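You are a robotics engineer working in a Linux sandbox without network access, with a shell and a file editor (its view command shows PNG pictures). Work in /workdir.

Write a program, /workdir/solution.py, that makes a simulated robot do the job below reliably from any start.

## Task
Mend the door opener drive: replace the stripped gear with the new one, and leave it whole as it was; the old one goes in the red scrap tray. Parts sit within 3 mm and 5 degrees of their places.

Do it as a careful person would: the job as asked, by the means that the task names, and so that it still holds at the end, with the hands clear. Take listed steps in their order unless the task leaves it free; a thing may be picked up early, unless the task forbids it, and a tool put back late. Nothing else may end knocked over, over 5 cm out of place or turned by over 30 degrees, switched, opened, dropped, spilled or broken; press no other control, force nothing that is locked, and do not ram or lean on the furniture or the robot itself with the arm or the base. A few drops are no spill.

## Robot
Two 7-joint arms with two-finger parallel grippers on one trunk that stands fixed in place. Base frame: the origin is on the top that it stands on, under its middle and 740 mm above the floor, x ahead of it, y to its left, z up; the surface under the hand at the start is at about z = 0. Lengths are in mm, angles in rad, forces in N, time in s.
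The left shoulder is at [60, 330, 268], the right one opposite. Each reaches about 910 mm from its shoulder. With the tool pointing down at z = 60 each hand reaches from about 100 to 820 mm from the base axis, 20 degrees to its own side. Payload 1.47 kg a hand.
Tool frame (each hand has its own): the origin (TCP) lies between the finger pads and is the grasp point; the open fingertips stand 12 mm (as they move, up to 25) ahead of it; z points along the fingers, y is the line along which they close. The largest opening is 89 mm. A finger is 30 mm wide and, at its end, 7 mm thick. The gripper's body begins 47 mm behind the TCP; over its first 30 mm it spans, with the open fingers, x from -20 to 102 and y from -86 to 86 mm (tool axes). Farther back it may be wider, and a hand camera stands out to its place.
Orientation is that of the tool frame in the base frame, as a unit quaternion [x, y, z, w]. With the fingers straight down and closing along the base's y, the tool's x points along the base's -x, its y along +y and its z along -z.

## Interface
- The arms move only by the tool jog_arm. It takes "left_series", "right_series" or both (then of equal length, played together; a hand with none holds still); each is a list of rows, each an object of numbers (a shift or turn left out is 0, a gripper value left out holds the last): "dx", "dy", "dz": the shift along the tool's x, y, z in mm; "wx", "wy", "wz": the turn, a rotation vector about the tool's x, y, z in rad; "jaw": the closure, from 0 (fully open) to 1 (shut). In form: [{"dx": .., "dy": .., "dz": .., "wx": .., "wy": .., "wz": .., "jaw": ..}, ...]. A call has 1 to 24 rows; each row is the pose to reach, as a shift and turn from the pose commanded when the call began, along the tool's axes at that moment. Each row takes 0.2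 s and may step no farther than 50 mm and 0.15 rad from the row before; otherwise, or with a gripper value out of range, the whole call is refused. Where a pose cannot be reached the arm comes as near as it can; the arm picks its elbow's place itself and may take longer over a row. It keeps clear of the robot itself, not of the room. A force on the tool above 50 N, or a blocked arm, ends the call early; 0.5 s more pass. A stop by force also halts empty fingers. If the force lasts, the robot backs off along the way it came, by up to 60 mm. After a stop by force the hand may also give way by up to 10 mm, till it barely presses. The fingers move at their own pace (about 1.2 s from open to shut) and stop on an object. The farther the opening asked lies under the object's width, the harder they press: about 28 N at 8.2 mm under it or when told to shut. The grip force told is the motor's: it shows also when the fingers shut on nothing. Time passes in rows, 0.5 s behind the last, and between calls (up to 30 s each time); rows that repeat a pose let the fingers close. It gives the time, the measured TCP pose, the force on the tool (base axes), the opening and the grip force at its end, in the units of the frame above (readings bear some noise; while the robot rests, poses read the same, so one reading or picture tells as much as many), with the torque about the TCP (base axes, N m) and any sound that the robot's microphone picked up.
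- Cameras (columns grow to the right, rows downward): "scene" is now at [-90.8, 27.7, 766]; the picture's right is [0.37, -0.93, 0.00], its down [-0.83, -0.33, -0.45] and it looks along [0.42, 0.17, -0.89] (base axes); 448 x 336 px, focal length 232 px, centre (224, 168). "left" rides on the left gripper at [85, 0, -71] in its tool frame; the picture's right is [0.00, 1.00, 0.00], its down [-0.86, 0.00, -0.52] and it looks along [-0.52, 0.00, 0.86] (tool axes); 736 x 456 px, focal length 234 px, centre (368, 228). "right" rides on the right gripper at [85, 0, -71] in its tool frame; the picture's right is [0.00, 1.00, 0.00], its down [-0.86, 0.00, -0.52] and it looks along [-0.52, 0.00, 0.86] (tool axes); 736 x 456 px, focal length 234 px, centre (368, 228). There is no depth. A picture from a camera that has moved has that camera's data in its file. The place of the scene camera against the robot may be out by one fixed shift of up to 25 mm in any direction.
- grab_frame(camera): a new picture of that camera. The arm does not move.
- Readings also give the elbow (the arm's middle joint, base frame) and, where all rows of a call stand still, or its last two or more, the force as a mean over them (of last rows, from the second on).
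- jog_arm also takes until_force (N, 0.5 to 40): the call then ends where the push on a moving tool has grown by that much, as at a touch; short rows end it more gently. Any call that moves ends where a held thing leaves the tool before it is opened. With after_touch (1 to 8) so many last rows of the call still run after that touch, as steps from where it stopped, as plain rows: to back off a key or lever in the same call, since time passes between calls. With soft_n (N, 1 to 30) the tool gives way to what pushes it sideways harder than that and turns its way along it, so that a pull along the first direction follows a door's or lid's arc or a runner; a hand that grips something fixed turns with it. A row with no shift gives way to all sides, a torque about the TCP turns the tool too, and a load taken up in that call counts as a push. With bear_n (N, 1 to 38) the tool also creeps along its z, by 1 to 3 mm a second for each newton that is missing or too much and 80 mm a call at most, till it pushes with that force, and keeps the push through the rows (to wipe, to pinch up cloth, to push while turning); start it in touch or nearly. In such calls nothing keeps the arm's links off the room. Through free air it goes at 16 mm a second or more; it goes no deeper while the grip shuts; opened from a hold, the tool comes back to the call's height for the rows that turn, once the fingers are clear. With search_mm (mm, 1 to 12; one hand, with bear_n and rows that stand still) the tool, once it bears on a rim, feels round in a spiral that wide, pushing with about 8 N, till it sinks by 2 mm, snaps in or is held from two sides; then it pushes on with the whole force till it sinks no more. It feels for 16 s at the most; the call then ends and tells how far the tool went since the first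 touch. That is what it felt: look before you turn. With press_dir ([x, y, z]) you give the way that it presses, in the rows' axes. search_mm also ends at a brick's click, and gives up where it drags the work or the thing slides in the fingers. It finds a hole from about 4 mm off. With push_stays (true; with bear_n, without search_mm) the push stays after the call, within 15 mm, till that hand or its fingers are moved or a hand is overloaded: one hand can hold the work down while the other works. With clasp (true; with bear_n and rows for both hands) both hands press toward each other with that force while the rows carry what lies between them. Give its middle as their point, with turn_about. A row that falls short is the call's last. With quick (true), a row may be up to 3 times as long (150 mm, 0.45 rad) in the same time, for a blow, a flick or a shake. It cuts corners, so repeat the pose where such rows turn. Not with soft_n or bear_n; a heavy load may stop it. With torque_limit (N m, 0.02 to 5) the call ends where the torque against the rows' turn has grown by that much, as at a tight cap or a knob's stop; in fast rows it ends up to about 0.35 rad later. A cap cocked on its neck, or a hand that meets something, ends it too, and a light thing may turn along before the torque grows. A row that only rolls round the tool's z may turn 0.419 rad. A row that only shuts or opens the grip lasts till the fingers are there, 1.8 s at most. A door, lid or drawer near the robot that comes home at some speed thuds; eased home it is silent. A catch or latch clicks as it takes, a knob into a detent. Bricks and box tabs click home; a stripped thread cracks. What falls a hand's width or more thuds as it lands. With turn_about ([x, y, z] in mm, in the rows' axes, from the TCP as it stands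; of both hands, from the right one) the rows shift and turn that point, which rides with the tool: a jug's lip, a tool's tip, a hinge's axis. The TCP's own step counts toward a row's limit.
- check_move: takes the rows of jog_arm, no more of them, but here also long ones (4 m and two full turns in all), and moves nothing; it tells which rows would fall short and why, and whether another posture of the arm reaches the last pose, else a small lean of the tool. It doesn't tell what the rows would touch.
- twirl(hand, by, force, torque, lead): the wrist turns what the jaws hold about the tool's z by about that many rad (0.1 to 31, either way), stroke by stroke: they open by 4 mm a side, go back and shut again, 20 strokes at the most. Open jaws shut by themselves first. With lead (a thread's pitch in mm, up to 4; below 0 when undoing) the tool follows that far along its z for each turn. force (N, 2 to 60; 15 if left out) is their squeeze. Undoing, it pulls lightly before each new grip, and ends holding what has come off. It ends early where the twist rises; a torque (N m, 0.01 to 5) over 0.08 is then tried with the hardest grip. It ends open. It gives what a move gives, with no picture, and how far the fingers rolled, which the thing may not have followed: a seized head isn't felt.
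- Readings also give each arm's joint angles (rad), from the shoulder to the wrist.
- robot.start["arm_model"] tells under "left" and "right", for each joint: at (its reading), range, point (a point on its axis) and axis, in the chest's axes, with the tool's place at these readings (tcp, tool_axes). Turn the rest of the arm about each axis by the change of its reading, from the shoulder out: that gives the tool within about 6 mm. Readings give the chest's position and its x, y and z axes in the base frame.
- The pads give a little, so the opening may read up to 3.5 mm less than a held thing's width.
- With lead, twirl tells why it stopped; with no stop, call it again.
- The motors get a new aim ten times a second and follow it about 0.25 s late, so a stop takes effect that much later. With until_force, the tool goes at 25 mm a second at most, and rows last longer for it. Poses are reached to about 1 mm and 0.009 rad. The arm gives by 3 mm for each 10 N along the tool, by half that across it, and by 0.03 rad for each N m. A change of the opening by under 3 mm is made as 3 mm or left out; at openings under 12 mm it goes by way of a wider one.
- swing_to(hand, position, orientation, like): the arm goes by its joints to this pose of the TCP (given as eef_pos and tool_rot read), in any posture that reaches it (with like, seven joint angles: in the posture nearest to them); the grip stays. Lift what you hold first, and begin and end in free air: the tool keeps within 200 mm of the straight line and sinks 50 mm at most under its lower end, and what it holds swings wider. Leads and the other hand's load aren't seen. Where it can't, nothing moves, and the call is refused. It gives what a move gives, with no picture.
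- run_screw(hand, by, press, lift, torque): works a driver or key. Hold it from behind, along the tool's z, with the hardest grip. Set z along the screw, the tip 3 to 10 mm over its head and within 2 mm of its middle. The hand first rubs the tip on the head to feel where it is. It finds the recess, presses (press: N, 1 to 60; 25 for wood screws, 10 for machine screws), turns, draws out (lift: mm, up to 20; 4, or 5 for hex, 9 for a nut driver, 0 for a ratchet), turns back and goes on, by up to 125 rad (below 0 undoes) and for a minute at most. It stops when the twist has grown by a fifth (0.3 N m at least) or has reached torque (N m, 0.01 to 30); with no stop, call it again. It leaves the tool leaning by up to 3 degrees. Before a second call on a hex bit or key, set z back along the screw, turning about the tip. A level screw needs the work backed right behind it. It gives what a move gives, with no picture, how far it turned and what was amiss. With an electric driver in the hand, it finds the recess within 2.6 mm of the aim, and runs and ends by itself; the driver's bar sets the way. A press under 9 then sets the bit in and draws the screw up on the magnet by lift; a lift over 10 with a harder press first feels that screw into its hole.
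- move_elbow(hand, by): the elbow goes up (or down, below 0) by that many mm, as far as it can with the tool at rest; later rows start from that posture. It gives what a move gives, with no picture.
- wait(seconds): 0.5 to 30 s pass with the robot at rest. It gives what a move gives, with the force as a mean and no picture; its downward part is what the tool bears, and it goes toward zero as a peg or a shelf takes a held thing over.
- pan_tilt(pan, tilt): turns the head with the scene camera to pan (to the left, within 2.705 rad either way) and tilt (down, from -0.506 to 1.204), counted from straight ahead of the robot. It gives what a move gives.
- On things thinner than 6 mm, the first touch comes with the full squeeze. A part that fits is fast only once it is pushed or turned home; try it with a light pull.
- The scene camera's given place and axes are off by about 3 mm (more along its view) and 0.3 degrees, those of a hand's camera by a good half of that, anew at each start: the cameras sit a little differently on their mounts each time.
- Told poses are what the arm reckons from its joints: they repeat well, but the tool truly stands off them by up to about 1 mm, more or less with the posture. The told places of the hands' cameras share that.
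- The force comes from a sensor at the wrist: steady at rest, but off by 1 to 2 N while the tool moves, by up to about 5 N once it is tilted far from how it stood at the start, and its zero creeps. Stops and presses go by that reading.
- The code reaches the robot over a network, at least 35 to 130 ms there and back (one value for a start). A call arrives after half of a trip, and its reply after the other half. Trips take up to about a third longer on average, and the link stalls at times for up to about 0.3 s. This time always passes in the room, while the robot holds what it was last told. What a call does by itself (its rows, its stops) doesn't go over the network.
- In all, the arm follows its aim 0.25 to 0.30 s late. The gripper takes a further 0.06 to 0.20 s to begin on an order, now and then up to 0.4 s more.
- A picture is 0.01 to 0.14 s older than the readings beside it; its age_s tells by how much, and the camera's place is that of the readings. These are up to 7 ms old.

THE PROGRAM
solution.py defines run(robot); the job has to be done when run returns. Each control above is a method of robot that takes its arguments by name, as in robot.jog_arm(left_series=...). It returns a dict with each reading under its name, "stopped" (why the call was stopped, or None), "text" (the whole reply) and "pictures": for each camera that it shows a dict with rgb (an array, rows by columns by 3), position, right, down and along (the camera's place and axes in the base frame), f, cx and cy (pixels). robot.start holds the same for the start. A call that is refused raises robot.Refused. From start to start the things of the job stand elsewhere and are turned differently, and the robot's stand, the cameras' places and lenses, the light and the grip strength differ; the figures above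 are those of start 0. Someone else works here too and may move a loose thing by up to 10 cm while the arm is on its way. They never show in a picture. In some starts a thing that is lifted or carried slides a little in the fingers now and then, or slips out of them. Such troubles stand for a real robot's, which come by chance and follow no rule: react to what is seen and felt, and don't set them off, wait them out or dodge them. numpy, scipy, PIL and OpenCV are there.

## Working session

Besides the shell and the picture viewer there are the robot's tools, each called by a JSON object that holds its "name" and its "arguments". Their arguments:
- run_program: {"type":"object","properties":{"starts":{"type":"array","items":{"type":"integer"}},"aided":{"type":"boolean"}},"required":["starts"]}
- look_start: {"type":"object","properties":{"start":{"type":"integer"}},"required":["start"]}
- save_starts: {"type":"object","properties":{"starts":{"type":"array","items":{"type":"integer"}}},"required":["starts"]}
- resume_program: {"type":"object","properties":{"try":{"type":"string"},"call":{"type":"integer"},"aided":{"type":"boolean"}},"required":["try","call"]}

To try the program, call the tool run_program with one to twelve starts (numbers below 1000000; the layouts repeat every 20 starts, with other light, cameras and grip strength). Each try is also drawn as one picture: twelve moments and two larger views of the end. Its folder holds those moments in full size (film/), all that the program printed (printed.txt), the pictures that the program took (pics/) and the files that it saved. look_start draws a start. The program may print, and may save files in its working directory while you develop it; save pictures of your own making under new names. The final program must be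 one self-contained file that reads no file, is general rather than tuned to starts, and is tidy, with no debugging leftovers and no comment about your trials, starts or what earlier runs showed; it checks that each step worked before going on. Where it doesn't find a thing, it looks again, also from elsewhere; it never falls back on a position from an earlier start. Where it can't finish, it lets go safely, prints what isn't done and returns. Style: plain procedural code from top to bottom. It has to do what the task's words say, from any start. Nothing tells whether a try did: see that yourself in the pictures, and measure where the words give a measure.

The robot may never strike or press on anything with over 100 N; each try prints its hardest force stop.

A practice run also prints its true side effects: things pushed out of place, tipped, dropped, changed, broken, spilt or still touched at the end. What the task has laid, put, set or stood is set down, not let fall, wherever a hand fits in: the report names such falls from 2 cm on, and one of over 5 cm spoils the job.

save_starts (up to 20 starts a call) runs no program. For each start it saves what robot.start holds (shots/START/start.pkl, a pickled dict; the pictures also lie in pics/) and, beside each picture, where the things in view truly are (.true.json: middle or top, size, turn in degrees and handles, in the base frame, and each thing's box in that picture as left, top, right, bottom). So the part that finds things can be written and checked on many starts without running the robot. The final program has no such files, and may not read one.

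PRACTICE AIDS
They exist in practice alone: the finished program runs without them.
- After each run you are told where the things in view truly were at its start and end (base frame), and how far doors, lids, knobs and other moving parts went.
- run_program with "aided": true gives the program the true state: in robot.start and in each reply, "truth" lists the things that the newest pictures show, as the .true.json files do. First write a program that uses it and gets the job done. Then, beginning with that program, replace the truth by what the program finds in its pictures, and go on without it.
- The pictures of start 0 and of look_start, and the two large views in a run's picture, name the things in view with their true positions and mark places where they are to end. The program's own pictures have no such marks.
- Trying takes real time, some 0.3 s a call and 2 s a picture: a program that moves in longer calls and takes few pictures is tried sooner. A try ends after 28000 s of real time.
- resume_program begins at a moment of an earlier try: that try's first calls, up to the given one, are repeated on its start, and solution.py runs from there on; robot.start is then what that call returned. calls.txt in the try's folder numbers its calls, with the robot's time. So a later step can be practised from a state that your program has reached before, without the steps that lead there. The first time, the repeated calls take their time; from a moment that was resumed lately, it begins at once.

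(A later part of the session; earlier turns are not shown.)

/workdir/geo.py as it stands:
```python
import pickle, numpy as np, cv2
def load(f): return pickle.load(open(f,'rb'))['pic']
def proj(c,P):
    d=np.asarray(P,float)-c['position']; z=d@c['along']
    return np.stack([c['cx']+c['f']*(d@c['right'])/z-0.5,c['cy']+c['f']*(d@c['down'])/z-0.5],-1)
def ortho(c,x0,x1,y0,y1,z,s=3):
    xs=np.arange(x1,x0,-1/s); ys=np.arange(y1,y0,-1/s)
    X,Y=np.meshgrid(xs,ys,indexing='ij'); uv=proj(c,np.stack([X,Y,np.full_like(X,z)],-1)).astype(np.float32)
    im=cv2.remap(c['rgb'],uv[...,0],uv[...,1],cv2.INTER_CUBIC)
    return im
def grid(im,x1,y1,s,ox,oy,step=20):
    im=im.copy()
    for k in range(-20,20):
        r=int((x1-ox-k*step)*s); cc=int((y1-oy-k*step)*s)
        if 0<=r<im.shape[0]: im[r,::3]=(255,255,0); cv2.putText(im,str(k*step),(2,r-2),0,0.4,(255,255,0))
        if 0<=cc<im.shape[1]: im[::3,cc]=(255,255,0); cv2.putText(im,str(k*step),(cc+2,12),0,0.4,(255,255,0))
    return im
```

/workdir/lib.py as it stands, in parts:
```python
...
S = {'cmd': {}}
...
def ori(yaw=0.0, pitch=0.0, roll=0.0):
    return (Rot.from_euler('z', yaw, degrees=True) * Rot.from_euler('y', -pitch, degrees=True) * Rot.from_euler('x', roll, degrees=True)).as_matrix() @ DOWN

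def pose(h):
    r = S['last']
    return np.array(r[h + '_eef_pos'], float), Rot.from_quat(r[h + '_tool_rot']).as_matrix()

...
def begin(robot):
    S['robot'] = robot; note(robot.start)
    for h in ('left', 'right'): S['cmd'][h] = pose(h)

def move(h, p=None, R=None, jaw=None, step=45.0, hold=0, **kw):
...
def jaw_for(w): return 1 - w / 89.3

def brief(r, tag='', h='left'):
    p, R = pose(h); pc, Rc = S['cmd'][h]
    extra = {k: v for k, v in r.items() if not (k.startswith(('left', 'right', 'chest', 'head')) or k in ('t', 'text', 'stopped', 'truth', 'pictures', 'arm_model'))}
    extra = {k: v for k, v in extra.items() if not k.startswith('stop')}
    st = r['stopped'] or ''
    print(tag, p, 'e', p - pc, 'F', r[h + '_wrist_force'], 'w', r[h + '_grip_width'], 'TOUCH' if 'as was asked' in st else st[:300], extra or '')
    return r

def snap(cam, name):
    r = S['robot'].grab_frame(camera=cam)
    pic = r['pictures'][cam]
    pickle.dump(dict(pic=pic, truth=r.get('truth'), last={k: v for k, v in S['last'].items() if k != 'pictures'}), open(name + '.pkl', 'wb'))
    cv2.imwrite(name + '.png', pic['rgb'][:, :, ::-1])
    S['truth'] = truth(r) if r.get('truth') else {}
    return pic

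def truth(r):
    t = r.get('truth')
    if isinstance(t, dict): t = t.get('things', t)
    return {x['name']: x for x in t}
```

View /workdir/tmp/m.png

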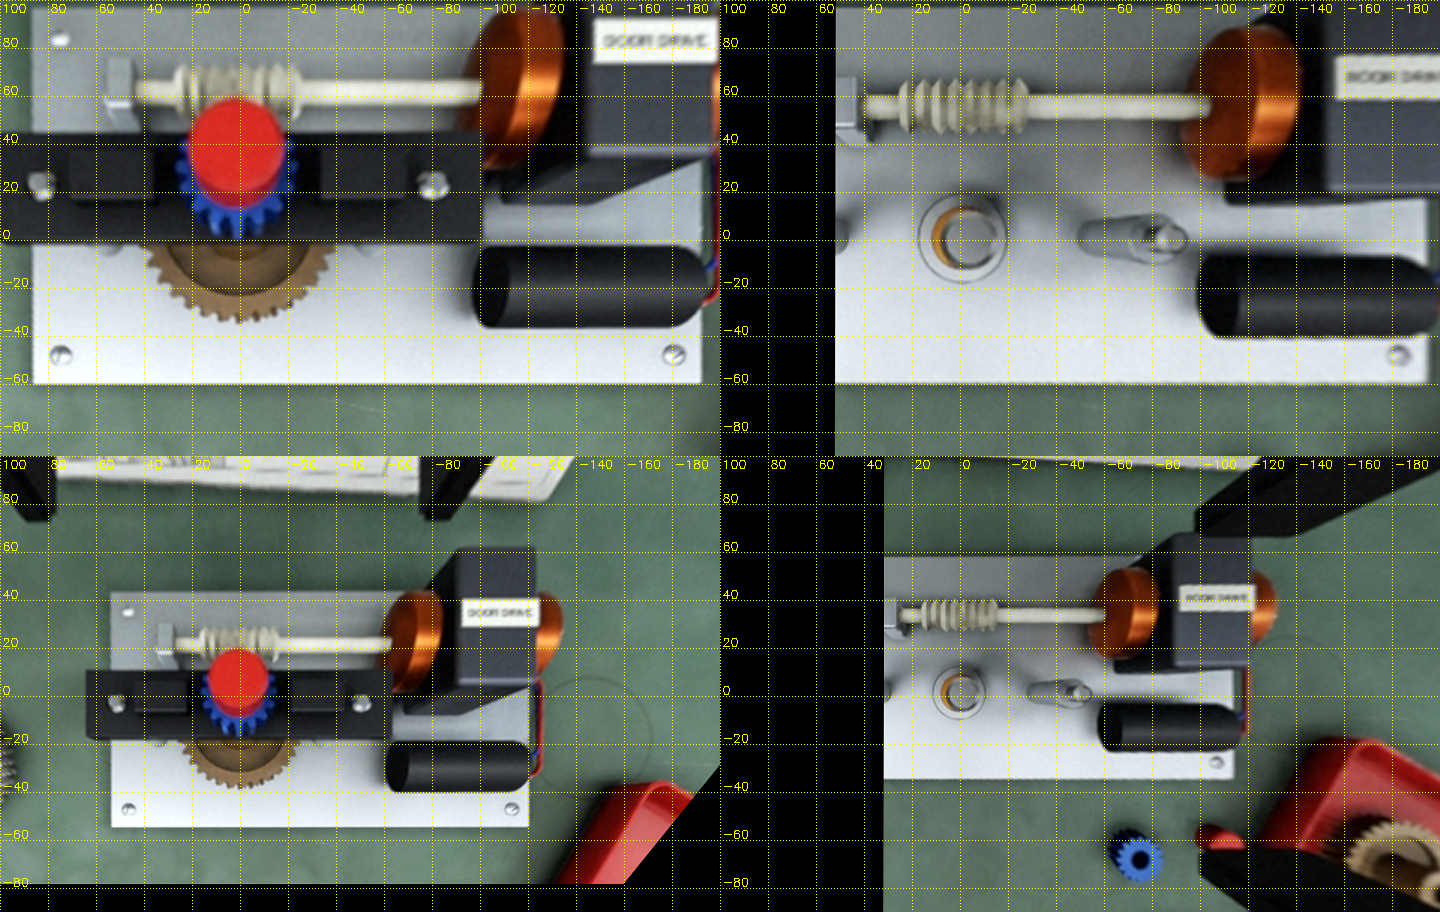

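```bash
cd /workdir
python3 - <<'EOF'
from geo import *
import json
np.set_printoptions(precision=2,suppress=True,linewidth=200)
def samp(c,P):
    uv=proj(c,P); u,v=np.round(uv).astype(int)
    if not(2<u<c['rgb'].shape[1]-3 and 2<v<c['rgb'].shape[0]-3): return None
    return c['rgb'][v-1:v+2,u-1:u+2].reshape(-1,3).mean(0)
for s in range(20):
    st=pickle.load(open(f'shots/{s}/start.pkl','rb'))
    T={}
    for cn in ['scene','left','right']:
        for t in json.load(open(f'shots/{s}/pics/000_{cn}.true.json'))['things']: T[t['name']]=t
    c=st['pictures']['left']; rgb=c['rgb'].astype(float)
    g=(rgb[...,1]>1.12*rgb[...,0])&(rgb[...,1]>1.0*rgb[...,2])&(rgb[...,1]>35)
    mat=np.median(rgb[g],0)
    sh=np.array(T['red shaft cap']['centre'])*[1,1,0]; ng=np.array(T['new gear']['centre'])*[1,1,0]
    out=[]
    for n,P in [('cap',sh+[0,0,104]),('brg',sh+[0,62,75]),('plate',sh+[-45,55,4]),('gear',ng+[0,22,12]),('tray',np.array(T['scrap tray']['top']))]:
        v=samp(c,P); out.append(n+str(None if v is None else v.astype(int)))
    print(s,'f',c['f'],st['pictures']['scene']['f'],'mat',mat,np.log(mat[[0,2]]/mat[1]),*out)
EOF
```

```text
0 f 233.7 232.5 mat [102. 127. 111.] [-0.22 -0.13] cap[209  50  44] brg[31 32 35] plate[196 205 211] gear[207 211 206] trayNone
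1 f 233.7 220.6 mat [ 98. 122. 104.] [-0.22 -0.16] cap[217  47  40] brg[34 36 38] plate[196 202 204] gear[202 202 193] tray[223  88  85]
2 f 233.7 203.9 mat [ 91. 114.  95.] [-0.23 -0.18] cap[242  89  83] brg[60 63 64] plate[246 254 254] gear[225 227 217] trayNone
3 f 233.7 182.0 mat [ 97. 121. 105.] [-0.22 -0.14] cap[204  42  36] brg[30 32 35] plate[201 207 211] gear[197 198 194] tray[195  51  47]
4 f 233.7 208.1 mat [ 99. 118. 101.] [-0.18 -0.16] cap[231  62  56] brg[44 43 45] plate[249 247 245] gearNone tray[226  74  69]
5 f 233.7 203.9 mat [ 90. 106.  84.] [-0.16 -0.23] cap[206  46  36] brg[33 31 30] plate[199 198 195] gear[235 234 223] tray[200  72  64]
6 f 233.7 218.8 mat [ 88. 107.  90.] [-0.2  -0.17] cap[204  50  44] brg[45 46 46] plate[224 229 229] gear[205 204 197] trayNone
7 f 233.7 170.0 mat [ 99. 120.  99.] [-0.19 -0.19] cap[213  48  39] brg[33 33 33] plate[202 205 202] gear[207 203 191] trayNone
8 f 233.7 206.5 mat [ 82. 101.  89.] [-0.21 -0.13] cap[186  39  32] brg[27 28 31] plate[162 167 171] gear[167 167 162] tray[175  49  48]
9 f 233.7 188.0 mat [ 91. 120. 105.] [-0.28 -0.13] cap[219  77  77] brg[48 53 55] plate[246 255 254] gear[215 225 221] trayNone
10 f 233.7 190.9 mat [100. 121. 101.] [-0.19 -0.18] cap[230  54  46] brg[36 36 38] plate[218 220 222] gear[221 216 207] tray[232  92  86]
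11 f 233.7 202.4 mat [ 85. 105.  90.] [-0.21 -0.15] cap[194  44  38] brg[33 34 36] plate[200 201 203] gear[175 172 164] tray[192  78  75]
12 f 233.7 175.2 mat [ 92. 110.  92.] [-0.18 -0.18] cap[207  51  44] brg[38 37 37] plate[209 207 203] gear[196 187 174] tray[190  66  64]
13 f 233.7 175.6 mat [ 90. 108.  87.] [-0.18 -0.22] cap[210  42  33] brg[28 28 28] plate[203 205 203] gear[192 188 173] tray[204  69  63]
14 f 233.7 195.2 mat [ 98. 124. 106.] [-0.24 -0.16] cap[241  57  48] brg[45 47 50] plate[253 253 253] gear[235 239 232] tray[253 100  94]
15 f 233.7 215.5 mat [127. 154. 133.] [-0.19 -0.15] cap[254  66  57] brg[81 83 85] plate[255 255 255] gear[255 255 254] tray[254 127 123]
16 f 233.7 198.4 mat [ 92. 126. 119.] [-0.31 -0.06] cap[203  52  50] brg[37 45 54] plate[205 228 246] gear[201 218 226] trayNone
17 f 233.7 209.8 mat [ 95. 120. 101.] [-0.23 -0.17] cap[204  45  37] brg[33 35 36] plate[209 223 228] gear[213 221 216] trayNone
18 f 233.7 169.8 mat [ 98. 120. 103.] [-0.2  -0.15] cap[248  84  80] brg[60 61 64] plate[254 254 254] gearNone trayNone
19 f 233.7 213.9 mat [102. 120.  96.] [-0.16 -0.22] cap[222  50  39] brg[36 35 34] plate[198 201 197] gear[220 217 205] tray[213  77  67]
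```

```bash
cd /workdir
cat > e8.py <<'EOF'
def run(robot):
    begin(robot)
    T = truth(robot.start)
    c = np.array(T['red shaft cap']['centre']); c[2] = 0
    h = 'left'; R = ori(-90)
    Z = lambda z: np.array([0, 0, z])
    move('right', [230, -540, 350], R)
    move(h, [c[0] - 20, c[1] + 250, 310], R); snap(h, 'o0')
    move(h, [c[0] - 20, c[1], 310], R); snap(h, 'o1')
    move(h, [c[0] - 20, c[1] - 150, 310], ori(-120)); snap(h, 'o2')
    ng = np.array(T['new gear']['centre'])
    g = np.array([c[0], c[1], 0])
    spots = [g + [0, 150, 0], g + [0, 210, 0], g + [60, 240, 0], g + [-10, 270, 0]] if ng[1] < c[1] + 100 else None
    if spots is None:
        spots = [g + [-110, -90, 0], g + [-110, -140, 0], g + [-165, -60, 0], g + [-110, -40, 0]]
    parts = [('red shaft cap', 89, 90.5, 21), ('blue limit pinion', 75, 76.5, 30), ('bearing bridge', 65, 66.5, 30), ('bronze thrust collar', 52, 53.5, 23), ('stripped gear', 22, 39, 26)]
    for i, (name, foot, tip, w) in enumerate(parts):
        move(h, c + Z(150), R, jaw=jaw_for(w + 18), hold=2)
        snap(h, 'p%d_a' % i)
        move(h, c + Z(tip + 25 + 10), step=15)
        brief(move(h, c + Z(tip + 25), step=4, until_force=4), 'down')
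        move(h, jaw=1)
        snap(h, 'p%d_c' % i)
        top = tip + 25 + 108 - foot
        move(h, c + Z(top), step=8)
        snap(h, 'p%d_d' % i)
        q = spots[i] if i < 4 else np.array(T['scrap tray']['top']) * [1, 1, 0]
        r = brief(move(h, q + Z(top), R if i < 4 else ori(-115), step=20), 'over')
        snap(h, 'p%d_e' % i)
        if r['left_grip_width'] < 10: print('LOST', name, S['truth'].get(name)); continue
        move(h, q + Z(tip + 25 - foot + 45), step=15)
        brief(move(h, q + Z(tip + 25 - foot - 5), step=4, until_force=3), 'touch')
        snap(h, 'p%d_g' % i)
        move(h, jaw=jaw_for(w + 18))
        move(h, q + Z(80), step=15)
        snap(h, 'p%d_f' % i)
        move(h, q + Z(150))
    move(h, c + Z(150), R); snap(h, 's0')
    if np.hypot(ng[0] - 60, ng[1] - 330) > 230:
        move(h, ng * [1, 1, 0] + Z(150), R); snap(h, 'n0')
        move(h, ng * [1, 1, 0] + Z(85), R, step=15); snap(h, 'n1')
        brief(move(h, ng * [1, 1, 0] + Z(30), R, step=3, until_force=3), 'rim')
        move(h, pose(h)[0] + Z(2)); move(h, jaw=1); snap(h, 'n2')
        move(h, ng * [1, 1, 0] + Z(150), R, step=10)
        move(h, c + Z(150), R, step=20); snap(h, 'n3')
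        brief(move(h, c + Z(130), step=3, until_force=3), 'top')
        brief(move(h, hold=2, bear_n=8, search_mm=5), 'search'); snap(h, 'n4')
        move(h, jaw=jaw_for(44)); move(h, c + Z(150), R, step=15); snap(h, 'n5')
EOF
cat lib.py e8.py > solution.py
```

```text
(no output)
```

{"name": "run_program", "arguments": {"starts": [8,15,16,13], "aided": true}}

```text
start 8: the program ran to its end; ended at 97 s after 76 calls; force stops 0; side effects: none; picture: runs/010_start8/film.png
truly, at the start (base frame, mm): new gear middle [446.0, 272.0, 15.0], turned -134.0 degrees; blue limit pinion middle [380.0, 100.0, 82.0], turned -90.0 degrees; bearing bridge middle [380.0, 100.0, 75.0], turned -90.0 degrees; red shaft cap middle [380.0, 100.0, 97.0], turned -90.0 degrees; stripped gear middle [380.0, 100.0, 37.0], turned -90.0 degrees; scrap tray top [335.0, -248.0, 4.0], turned -114.0 degrees; red scrap tray middle [335.0, -248.0, 13.0], turned -114.0 degrees; leaflet middle [659.0, 122.0, 133.0], turned -88.0 degrees
truly, at the end (base frame, mm): new gear middle [446.0, 272.0, 15.0], turned -134.0 degrees; blue limit pinion middle [380.0, 100.0, 82.0], turned -90.0 degrees; bearing bridge middle [380.0, 100.0, 75.0], turned -90.0 degrees; red shaft cap middle [380.0, 100.0, 97.0], turned -90.0 degrees; stripped gear middle [380.0, 100.0, 37.0], turned -90.0 degrees; scrap tray top [335.0, -248.0, 4.0], turned -114.0 degrees; leaflet middle [659.0, 122.0, 133.0], turned -88.0 degrees; red scrap tray middle [335.0, -248.0, 13.0], turned -114.0 degrees
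down [342.2 182.7 119.1] e [-37.8  82.7   3.6] F [-0.5, 0.0, -0.1] w 38.4  
over [280.9  54.1 137.6] e [10.9 44.1  3.1] F [-0.4, 0.1, 0.1] w 0.0  
LOST red shaft cap {'name': 'red shaft cap', 'centre': [380.0, 100.0, 97.0], 'size': [21.0, 21.0, 15.0], 'yaw': -90.0, 'tilt': 0, 'foot_top_z': [89.0, 104.0]}
down [341.9 182.7 105.1] e [-38.1  82.7   3.6] F [-0.3, 0.2, -0.2] w 48.0  
over [302.9   9.  138.1] e [32.9 49.   3.6] F [-0.2, 0.0, 0.1] w 0.0  
LOST blue limit pinion {'name': 'blue limit pinion', 'centre': [380.0, 100.0, 82.0], 'size': [30.0, 30.0, 14.0], 'yaw': -90.0, 'tilt': 0, 'foot_top_z': [75.0, 89.0]}
down [342.2 182.7  95.2] e [-37.8  82.7   3.7] F [-0.2, 0.0, 0.0] w 48.0  
over [218.4  57.8 138.1] e [ 3.4 17.8  3.6] F [-0.2, 0.1, -0.1] w 0.0  
LOST bearing bridge {'name': 'bearing bridge', 'centre': [380.0, 100.0, 75.0], 'size': [136.0, 30.0, 20.0], 'yaw': -90.0, 'tilt': 0, 'foot_top_z': [65.0, 85.0]}
down [341.8 182.8  81.9] e [-38.2  82.8   3.4] F [0.1, 0.4, -0.2] w 40.4  
over [259.2 100.1 138.3] e [-10.8  40.1   3.8] F [-0.4, -0.1, 0.1] w 0.0  
LOST bronze thrust collar {'name': 'bronze thrust collar', 'centre': [380.0, 100.0, 58.0], 'size': [23.0, 23.0, 12.0], 'yaw': -90.0, 'tilt': 0, 'foot_top_z': [52.0, 64.0]}
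down [342.  182.7  67.1] e [-38.   82.7   3.1] F [-0.4, 0.2, 0.1] w 44.0  
over [431.3 -98.5 153.7] e [ 96.3 149.5   3.7] F [0.0, 0.1, 0.2] w 0.0  
LOST stripped gear {'name': 'stripped gear', 'centre': [380.0, 100.0, 37.0], 'size': [71.0, 71.0, 30.0], 'yaw': -90.0, 'tilt': 0, 'foot_top_z': [22.0, 52.0]}
rim [282.7 336.2 140. ] e [-163.3   64.2  110. ] F [-0.1, 0.2, -0.1] w 0.0  
top [391.1 165.6 186.4] e [11.1 65.6 56.4] F [-0.5, 0.2, -0.1] w 0.0  
search [390.8 166.2 106.6] e [0. 0. 0.] F [-0.2, 0.5, 0.0] w 0.0

start 15: the program ran to its end; ended at 99 s after 77 calls; force stops 1, the hardest at 68 N; side effects: gear bridge is still touched; picture: runs/010_start15/film.png
truly, at the start (base frame, mm): new gear middle [469.0, 255.0, 15.0], turned -111.0 degrees; blue limit pinion middle [380.0, 0.0, 82.0], turned -90.0 degrees; bearing bridge middle [380.0, 0.0, 75.0], turned -90.0 degrees; red shaft cap middle [380.0, 0.0, 97.0], turned -90.0 degrees; stripped gear middle [380.0, 0.0, 37.0], turned -90.0 degrees; scrap tray top [261.0, -323.0, 4.0], turned -71.0 degrees; leaflet middle [654.0, 72.0, 133.0], turned -93.0 degrees; red scrap tray middle [261.0, -323.0, 13.0], turned -71.0 degrees
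truly, at the end (base frame, mm): new gear middle [469.0, 255.0, 15.0], turned -111.0 degrees; bearing bridge middle [380.0, 0.0, 76.0], turned -90.0 degrees; red shaft cap middle [380.0, 0.0, 98.0], turned -88.0 degrees; stripped gear middle [380.0, 0.0, 37.0], turned -90.0 degrees; scrap tray top [261.0, -323.0, 4.0], turned -71.0 degrees; leaflet middle [654.0, 72.0, 133.0], turned -93.0 degrees; red scrap tray middle [261.0, -323.0, 13.0], turned -71.0 degrees
down [317.4 113.3 115.4] e [-62.6 113.3  -0.1] F [0.0, -0.1, 0.1] w 39.1  
over [253.2 -13.9 134.2] e [-16.8  76.1  -0.3] F [-0.2, -0.1, 0.1] w 0.0  
LOST red shaft cap {'name': 'red shaft cap', 'centre': [380.0, 0.0, 97.0], 'size': [21.0, 21.0, 15.0], 'yaw': -90.0, 'tilt': 0, 'foot_top_z': [89.0, 104.0]}
down [318.  113.1 101.7] e [-62.  113.1   0.2] F [-0.3, -0.2, 0.2] w 47.1  
over [273.3 -59.9 134. ] e [ 3.3 80.1 -0.5] F [-0.2, -0.1, 0.0] w 0.0  
LOST blue limit pinion {'name': 'blue limit pinion', 'centre': [380.0, 0.0, 82.0], 'size': [30.0, 30.0, 14.0], 'yaw': -90.0, 'tilt': 0, 'foot_top_z': [75.0, 89.0]}
down [317.8 113.   91.3] e [-62.2 113.   -0.2] F [0.0, -0.2, 0.1] w 47.5  
over [191.1  -8.7 133.9] e [-23.9  51.3  -0.6] F [0.0, 0.0, 0.0] w 0.0  
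LOST bearing bridge {'name': 'bearing bridge', 'centre': [380.0, 0.0, 75.0], 'size': [136.0, 30.0, 20.0], 'yaw': -90.0, 'tilt': 0, 'foot_top_z': [65.0, 85.0]}
down [317.9 113.1  78.1] e [-62.1 113.1  -0.4] F [0.0, -0.1, 0.1] w 41.0  
over [233.3  32.1 134.3] e [-36.7  72.1  -0.2] F [-0.3, -0.1, -0.2] w 0.0  
LOST bronze thrust collar {'name': 'bronze thrust collar', 'centre': [380.0, 0.0, 58.0], 'size': [23.0, 23.0, 12.0], 'yaw': -90.0, 'tilt': 0, 'foot_top_z': [52.0, 64.0]}
down [318.  112.9  63.5] e [-62.  112.9  -0.5] F [-0.1, 0.0, 0.1] w 43.3  
over [ 332.6 -127.7  149.9] e [ 71.6 195.3  -0.1] F [-0.2, -0.4, 0.0] w 0.0  
LOST stripped gear {'name': 'stripped gear', 'centre': [380.0, 0.0, 37.0], 'size': [71.0, 71.0, 30.0], 'yaw': -90.0, 'tilt': 0, 'foot_top_z': [22.0, 52.0]}
rim [240.2 334.5 136.4] e [-228.8   79.5  106.4] F [-0.1, 0.0, 0.1] w 0.0  
top [416.9  96.2 145.3] e [36.9 96.2 15.3] F [-0.1, 0.0, 0.3] w 0.0  
search [416.3  96.9  65.7] e [0. 0. 0.] F [-0.3, -0.2, 0.1] w 0.0

start 16: the program ran to its end; ended at 137 s after 111 calls; force stops 0; side effects: none; picture: runs/010_start16/film.png
truly, at the start (base frame, mm): new gear middle [426.0, 309.0, 15.0], turned -20.0 degrees; blue limit pinion middle [380.0, 100.0, 82.0], turned -90.0 degrees; bearing bridge middle [380.0, 100.0, 75.0], turned -90.0 degrees; red shaft cap middle [380.0, 100.0, 97.0], turned -90.0 degrees; stripped gear middle [380.0, 100.0, 37.0], turned -90.0 degrees; scrap tray top [179.0, -88.0, 4.0], turned -122.0 degrees; leaflet middle [648.0, 170.0, 133.0], turned -89.0 degrees; red scrap tray middle [179.0, -88.0, 13.0], turned -122.0 degrees; ear defenders middle [650.0, 650.0, 41.0], turned -70.0 degrees
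truly, at the end (base frame, mm): new gear middle [380.0, 100.0, 37.0], turned -19.0 degrees; bronze thrust collar middle [269.0, 60.0, 6.0], turned -90.0 degrees; blue limit pinion middle [288.0, -15.0, 7.0], turned 13.0 degrees; bearing bridge middle [217.0, 41.0, 24.0], turned -84.0 degrees; red shaft cap middle [270.0, 10.0, 8.0], turned -90.0 degrees; stripped gear middle [179.0, -88.0, 19.0], turned -115.0 degrees; scrap tray top [179.0, -88.0, 4.0], turned -122.0 degrees; leaflet middle [648.0, 170.0, 133.0], turned -89.0 degrees; red scrap tray middle [179.0, -88.0, 13.0], turned -122.0 degrees
down [379.8 100.5 115.3] e [-0.2  0.5 -0.2] F [-0.5, 0.5, 0.5] w 38.9  
over [269.8   9.7 134.7] e [-0.2 -0.3  0.2] F [0.0, 0.4, 0.3] w 20.8  
touch [269.7  10.2  25.9] e [-0.3  0.2  0. ] F [-0.3, 0.4, 0.5] w 20.8 TOUCH 
down [379.7 100.1 101.3] e [-0.3  0.1 -0.2] F [0.2, 0.4, 0.5] w 48.1  
over [269.1 -40.3 135.1] e [-0.9 -0.3  0.6] F [-0.1, 0.4, 0.2] w 29.7  
touch [269.6 -40.1  51.5] e [-0.4 -0.1  0. ] F [-0.2, 0.6, 0.4] w 29.7 TOUCH 
down [380.   99.9  91.7] e [ 0.  -0.1  0.2] F [-0.1, -0.1, 0.3] w 47.5  
over [214.5  40.6 134.2] e [-0.5  0.6 -0.3] F [0.2, 0.3, -0.4] w 30.0  
touch [214.7  40.   51.6] e [-0.3  0.   0. ] F [-0.3, 0.3, 0.6] w 30.0 TOUCH 
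down [379.9  99.9  78.9] e [-0.1 -0.1  0.4] F [0.1, 0.2, 0.6] w 40.5  
over [269.4  60.5 134.6] e [-0.6  0.5  0.1] F [0.3, 0.2, 0.1] w 22.7  
touch [269.5  60.4  26. ] e [-0.5  0.4  0. ] F [-0.2, 0.1, 0.3] w 22.7 TOUCH 
down [379.6  99.9  64.7] e [-0.4 -0.1  0.7] F [-0.2, -0.4, 0.8] w 44.0  
over [179.1 -87.9 150.4] e [0.1 0.1 0.4] F [0.1, 0.4, -0.3] w 25.9  
touch [179.6 -88.   46.9] e [0.6 0.  0. ] F [0.0, 0.1, 1.4] w 25.9 TOUCH 
rim [426.2 308.7  37.2] e [ 0.2 -0.3  0. ] F [0.3, -0.2, 1.2] w 44.0 TOUCH 
top [379.6  99.7 129.8] e [-0.4 -0.3 -0.2] F [0.3, 0.1, 0.2] w 25.7  
search [379.8  98.8  60.7] e [0. 0. 0.] F [0.3, 0.5, 1.2] w 25.7 stopped in row 3 (left hand): it sank and bears again, or is held from two sides; the commanded pose is now the measured one {'the left tool went since the first touch': [-0.8, -0.6, -0.3]}

start 13: the program ran to its end; ended at 119 s after 94 calls; force stops 0; side effects: none; picture: runs/010_start13/film.png
truly, at the start (base frame, mm): new gear middle [182.0, 203.0, 15.0], turned 171.0 degrees; blue limit pinion middle [330.0, 200.0, 82.0], turned -90.0 degrees; bearing bridge middle [330.0, 200.0, 75.0], turned -90.0 degrees; red shaft cap middle [330.0, 200.0, 97.0], turned -90.0 degrees; stripped gear middle [330.0, 200.0, 37.0], turned -90.0 degrees; scrap tray top [169.0, 1.0, 4.0], turned -67.0 degrees; red scrap tray middle [169.0, 1.0, 13.0], turned -67.0 degrees; leaflet middle [589.0, 119.0, 133.0], turned -88.0 degrees
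truly, at the end (base frame, mm): new gear middle [182.0, 203.0, 15.0], turned 171.0 degrees; blue limit pinion middle [330.0, 410.0, 7.0], turned -90.0 degrees; bearing bridge middle [390.0, 440.0, 10.0], turned -90.0 degrees; stripped gear middle [169.0, 1.0, 19.0], turned -115.0 degrees; scrap tray top [169.0, 1.0, 4.0], turned -67.0 degrees; leaflet middle [589.0, 119.0, 133.0], turned -88.0 degrees; red scrap tray middle [169.0, 1.0, 13.0], turned -67.0 degrees
down [329.9 200.  115.3] e [-0.1  0.  -0.2] F [-0.2, -0.2, 0.0] w 39.3  
over [329.3 350.1 134.4] e [-0.7  0.1 -0.1] F [0.0, -0.1, -0.1] w 20.7  
touch [329.6 349.5  25.9] e [-0.4 -0.5  0. ] F [-0.4, -0.5, 1.0] w 20.7 TOUCH 
down [329.4 200.4 101.8] e [-0.6  0.4  0.3] F [0.1, -0.2, 0.2] w 48.0  
over [329.5 410.6 134.2] e [-0.5  0.6 -0.3] F [-0.1, -0.4, -0.2] w 29.7  
touch [329.8 410.3  27.1] e [-0.2  0.3  0. ] F [0.1, 0.2, 0.4] w 29.7 TOUCH 
down [329.6 200.   91.7] e [-0.4  0.   0.2] F [0.2, -0.2, 0.2] w 47.7  
over [390.2 440.5 134.1] e [ 0.2  0.5 -0.4] F [-0.2, 0.1, -0.3] w 30.0  
touch [389.7 439.9  27.1] e [-0.3 -0.1  0. ] F [-0.1, -0.2, 0.2] w 30.0 TOUCH 
down [329.5 200.5  78.8] e [-0.5  0.5  0.3] F [0.2, -0.1, 0.2] w 40.5  
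over [319.4 470.3 134.5] e [-0.6  0.3  0. ] F [0.6, -0.1, 0.1] w 22.8  
touch [320.4 470.8  36.1] e [0.52 0.83 0.01] F [0.1, -0.4, 0.5] w 0.0 TOUCH 
down [330.4 200.4  64.2] e [0.4 0.4 0.2] F [0.3, 0.2, 0.5] w 43.2  
over [168.8   1.2 150.7] e [-0.2  0.2  0.7] F [0.0, -0.1, -0.5] w 26.1  
touch [169.9   0.9  45.8] e [ 0.9 -0.1  0. ] F [-0.2, -0.1, 0.1] w 26.1 TOUCH
```

```bash
cd /workdir
python3 - <<'EOF'
import pickle
for s in (8,15,16,13):
    st=pickle.load(open(f'shots/{s}/start.pkl','rb')); print(s,'start',st['left_eef_pos'],st['left_joint angles'],st['left_elbow'])
    for n in ('o0','o1','o2','p0_a'):
        d=pickle.load(open(f'runs/010_start{s}/{n}.pkl','rb'))['last']
        print('  ',n,d['left_eef_pos'],d['left_joint angles'],d['left_elbow'],d['stopped'],{k:v for k,v in d.items() if 'short' in k or 'command' in k}, d['right_eef_pos'] if n=='o0' else '')
d=pickle.load(open(f'runs/010_start8/o0.pkl','rb'))['last']; print(d['text'][-500:])
EOF
```

```text
8 start [346.8, 181.2, 371.3] [1.091, -0.579, -0.424, 2.1, -0.227, 1.58, -2.414] [23.9, 446.9, 538.8]
   o0 [359.2, 339.5, 313.4] [2.405, -1.868, -0.36, 2.119, -1.004, 2.724, -3.063] [291.1, 514.0, 229.0] None {} [230.5, -539.2, 349.2]
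   o1 [383.9, 90.2, 313.4] [2.843, -1.635, -0.691, 1.909, -1.272, 2.416, -2.897] [351.9, 385.1, 290.0] None {} 
   o2 [388.3, 38.8, 313.4] [3.058, -1.67, -0.646, 1.796, -1.431, 2.489, -3.06] [357.1, 323.0, 281.2] None {} 
   p0_a [341.6, 182.5, 153.5] [2.103, -1.751, -1.089, 2.538, -1.267, 1.984, -2.754] [248.1, 559.0, 239.8] None {} 
15 start [365.4, 140.7, 349.9] [1.07, -0.443, -0.4, 2.08, -0.168, 1.475, -2.419] [39.0, 412.0, 553.0]
   o0 [360.4, 250.2, 309.7] [2.496, -1.789, -0.51, 2.14, -1.049, 2.557, -3.06] [312.1, 487.1, 249.0] None {} [230.7, -539.9, 350.2]
   o1 [360.7, 1.0, 310.4] [2.995, -1.515, -0.827, 1.799, -1.3, 2.271, -2.936] [352.9, 334.0, 319.9] None {} 
   o2 [359.5, -31.2, 309.8] [3.07, -1.475, -0.871, 1.719, -1.328, 2.239, -3.056] [350.9, 310.0, 330.1] None {} 
   p0_a [317.3, 113.6, 150.2] [2.36, -1.735, -1.114, 2.489, -1.304, 1.977, -2.581] [301.1, 503.1, 242.9] None {} 
16 start [419.9, 390.0, 303.9] [-0.894, -0.483, 0.586, 2.197, 0.267, 1.365, 2.724] [21.1, 236.0, 548.0]
   o0 [359.6, 350.1, 310.6] [-0.447, -0.649, 0.279, 2.349, 0.168, 1.422, 1.321] [-56.7, 258.0, 532.0] None {} [230.0, -539.4, 349.7]
   o1 [360.1, 99.2, 309.9] [-0.354, -0.536, 0.796, 2.131, 0.375, 1.415, 1.878] [-38.1, 254.0, 539.1] None {} 
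   o2 [359.4, -50.1, 310.6] [-0.37, 0.052, 1.304, 1.787, -0.056, 1.34, 1.991] [105.0, 292.9, 560.0] None {} 
   p0_a [379.9, 100.0, 150.4] [-0.492, -0.304, 1.086, 2.423, 0.347, 0.899, 1.923] [25.0, 259.0, 554.9] None {} 
13 start [346.8, 457.1, 366.5] [-0.73, -0.564, 0.218, 2.143, 0.115, 1.55, 2.594] [-17.2, 246.1, 543.2]
   o0 [310.3, 450.3, 309.6] [-0.347, -0.7, -0.072, 2.403, -0.045, 1.438, 1.173] [-81.0, 282.9, 526.0] None {} [230.5, -539.4, 350.3]
   o1 [309.3, 199.8, 309.2] [-0.171, -0.782, 0.445, 2.382, 0.309, 1.496, 1.703] [-105.8, 278.1, 509.0] None {} 
   o2 [309.6, 49.8, 309.6] [-0.045, -0.49, 0.71, 2.143, 0.319, 1.396, 1.593] [-41.0, 291.0, 544.9] None {} 
   p0_a [329.7, 200.1, 149.7] [-0.18, -0.592, 0.625, 2.723, 0.412, 0.963, 1.682] [-61.0, 277.1, 534.8] None {} 
ight_eef_pos: [230.5, -539.2, 349.2]
right_tool_rot: [0.706, 0.708, 0.0, 0.0]
right_wrist_force: [0.2, -0.2, -0.3]
right_torque: [0.04, 0.03, 0.0]
right_grip_width: 88.8
right_finger_force: 0.0
right_joint angles: [0.113, -0.93, -0.564, 2.262, -0.449, 1.714, -1.89]
right_elbow: [-144.1, -382.0, 479.1]
left joints allow a turn about the tool's z of: [0.0, -6.283]
chest position: [0.0, 0.1, 268.2]
chest axes: [[1.0, -0.0001, 0.0], [0.0001, 1.0, 0.0], [0.0, 0.0, 1.0]]
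head pan, tilt: [-0.056, 1.03]
```

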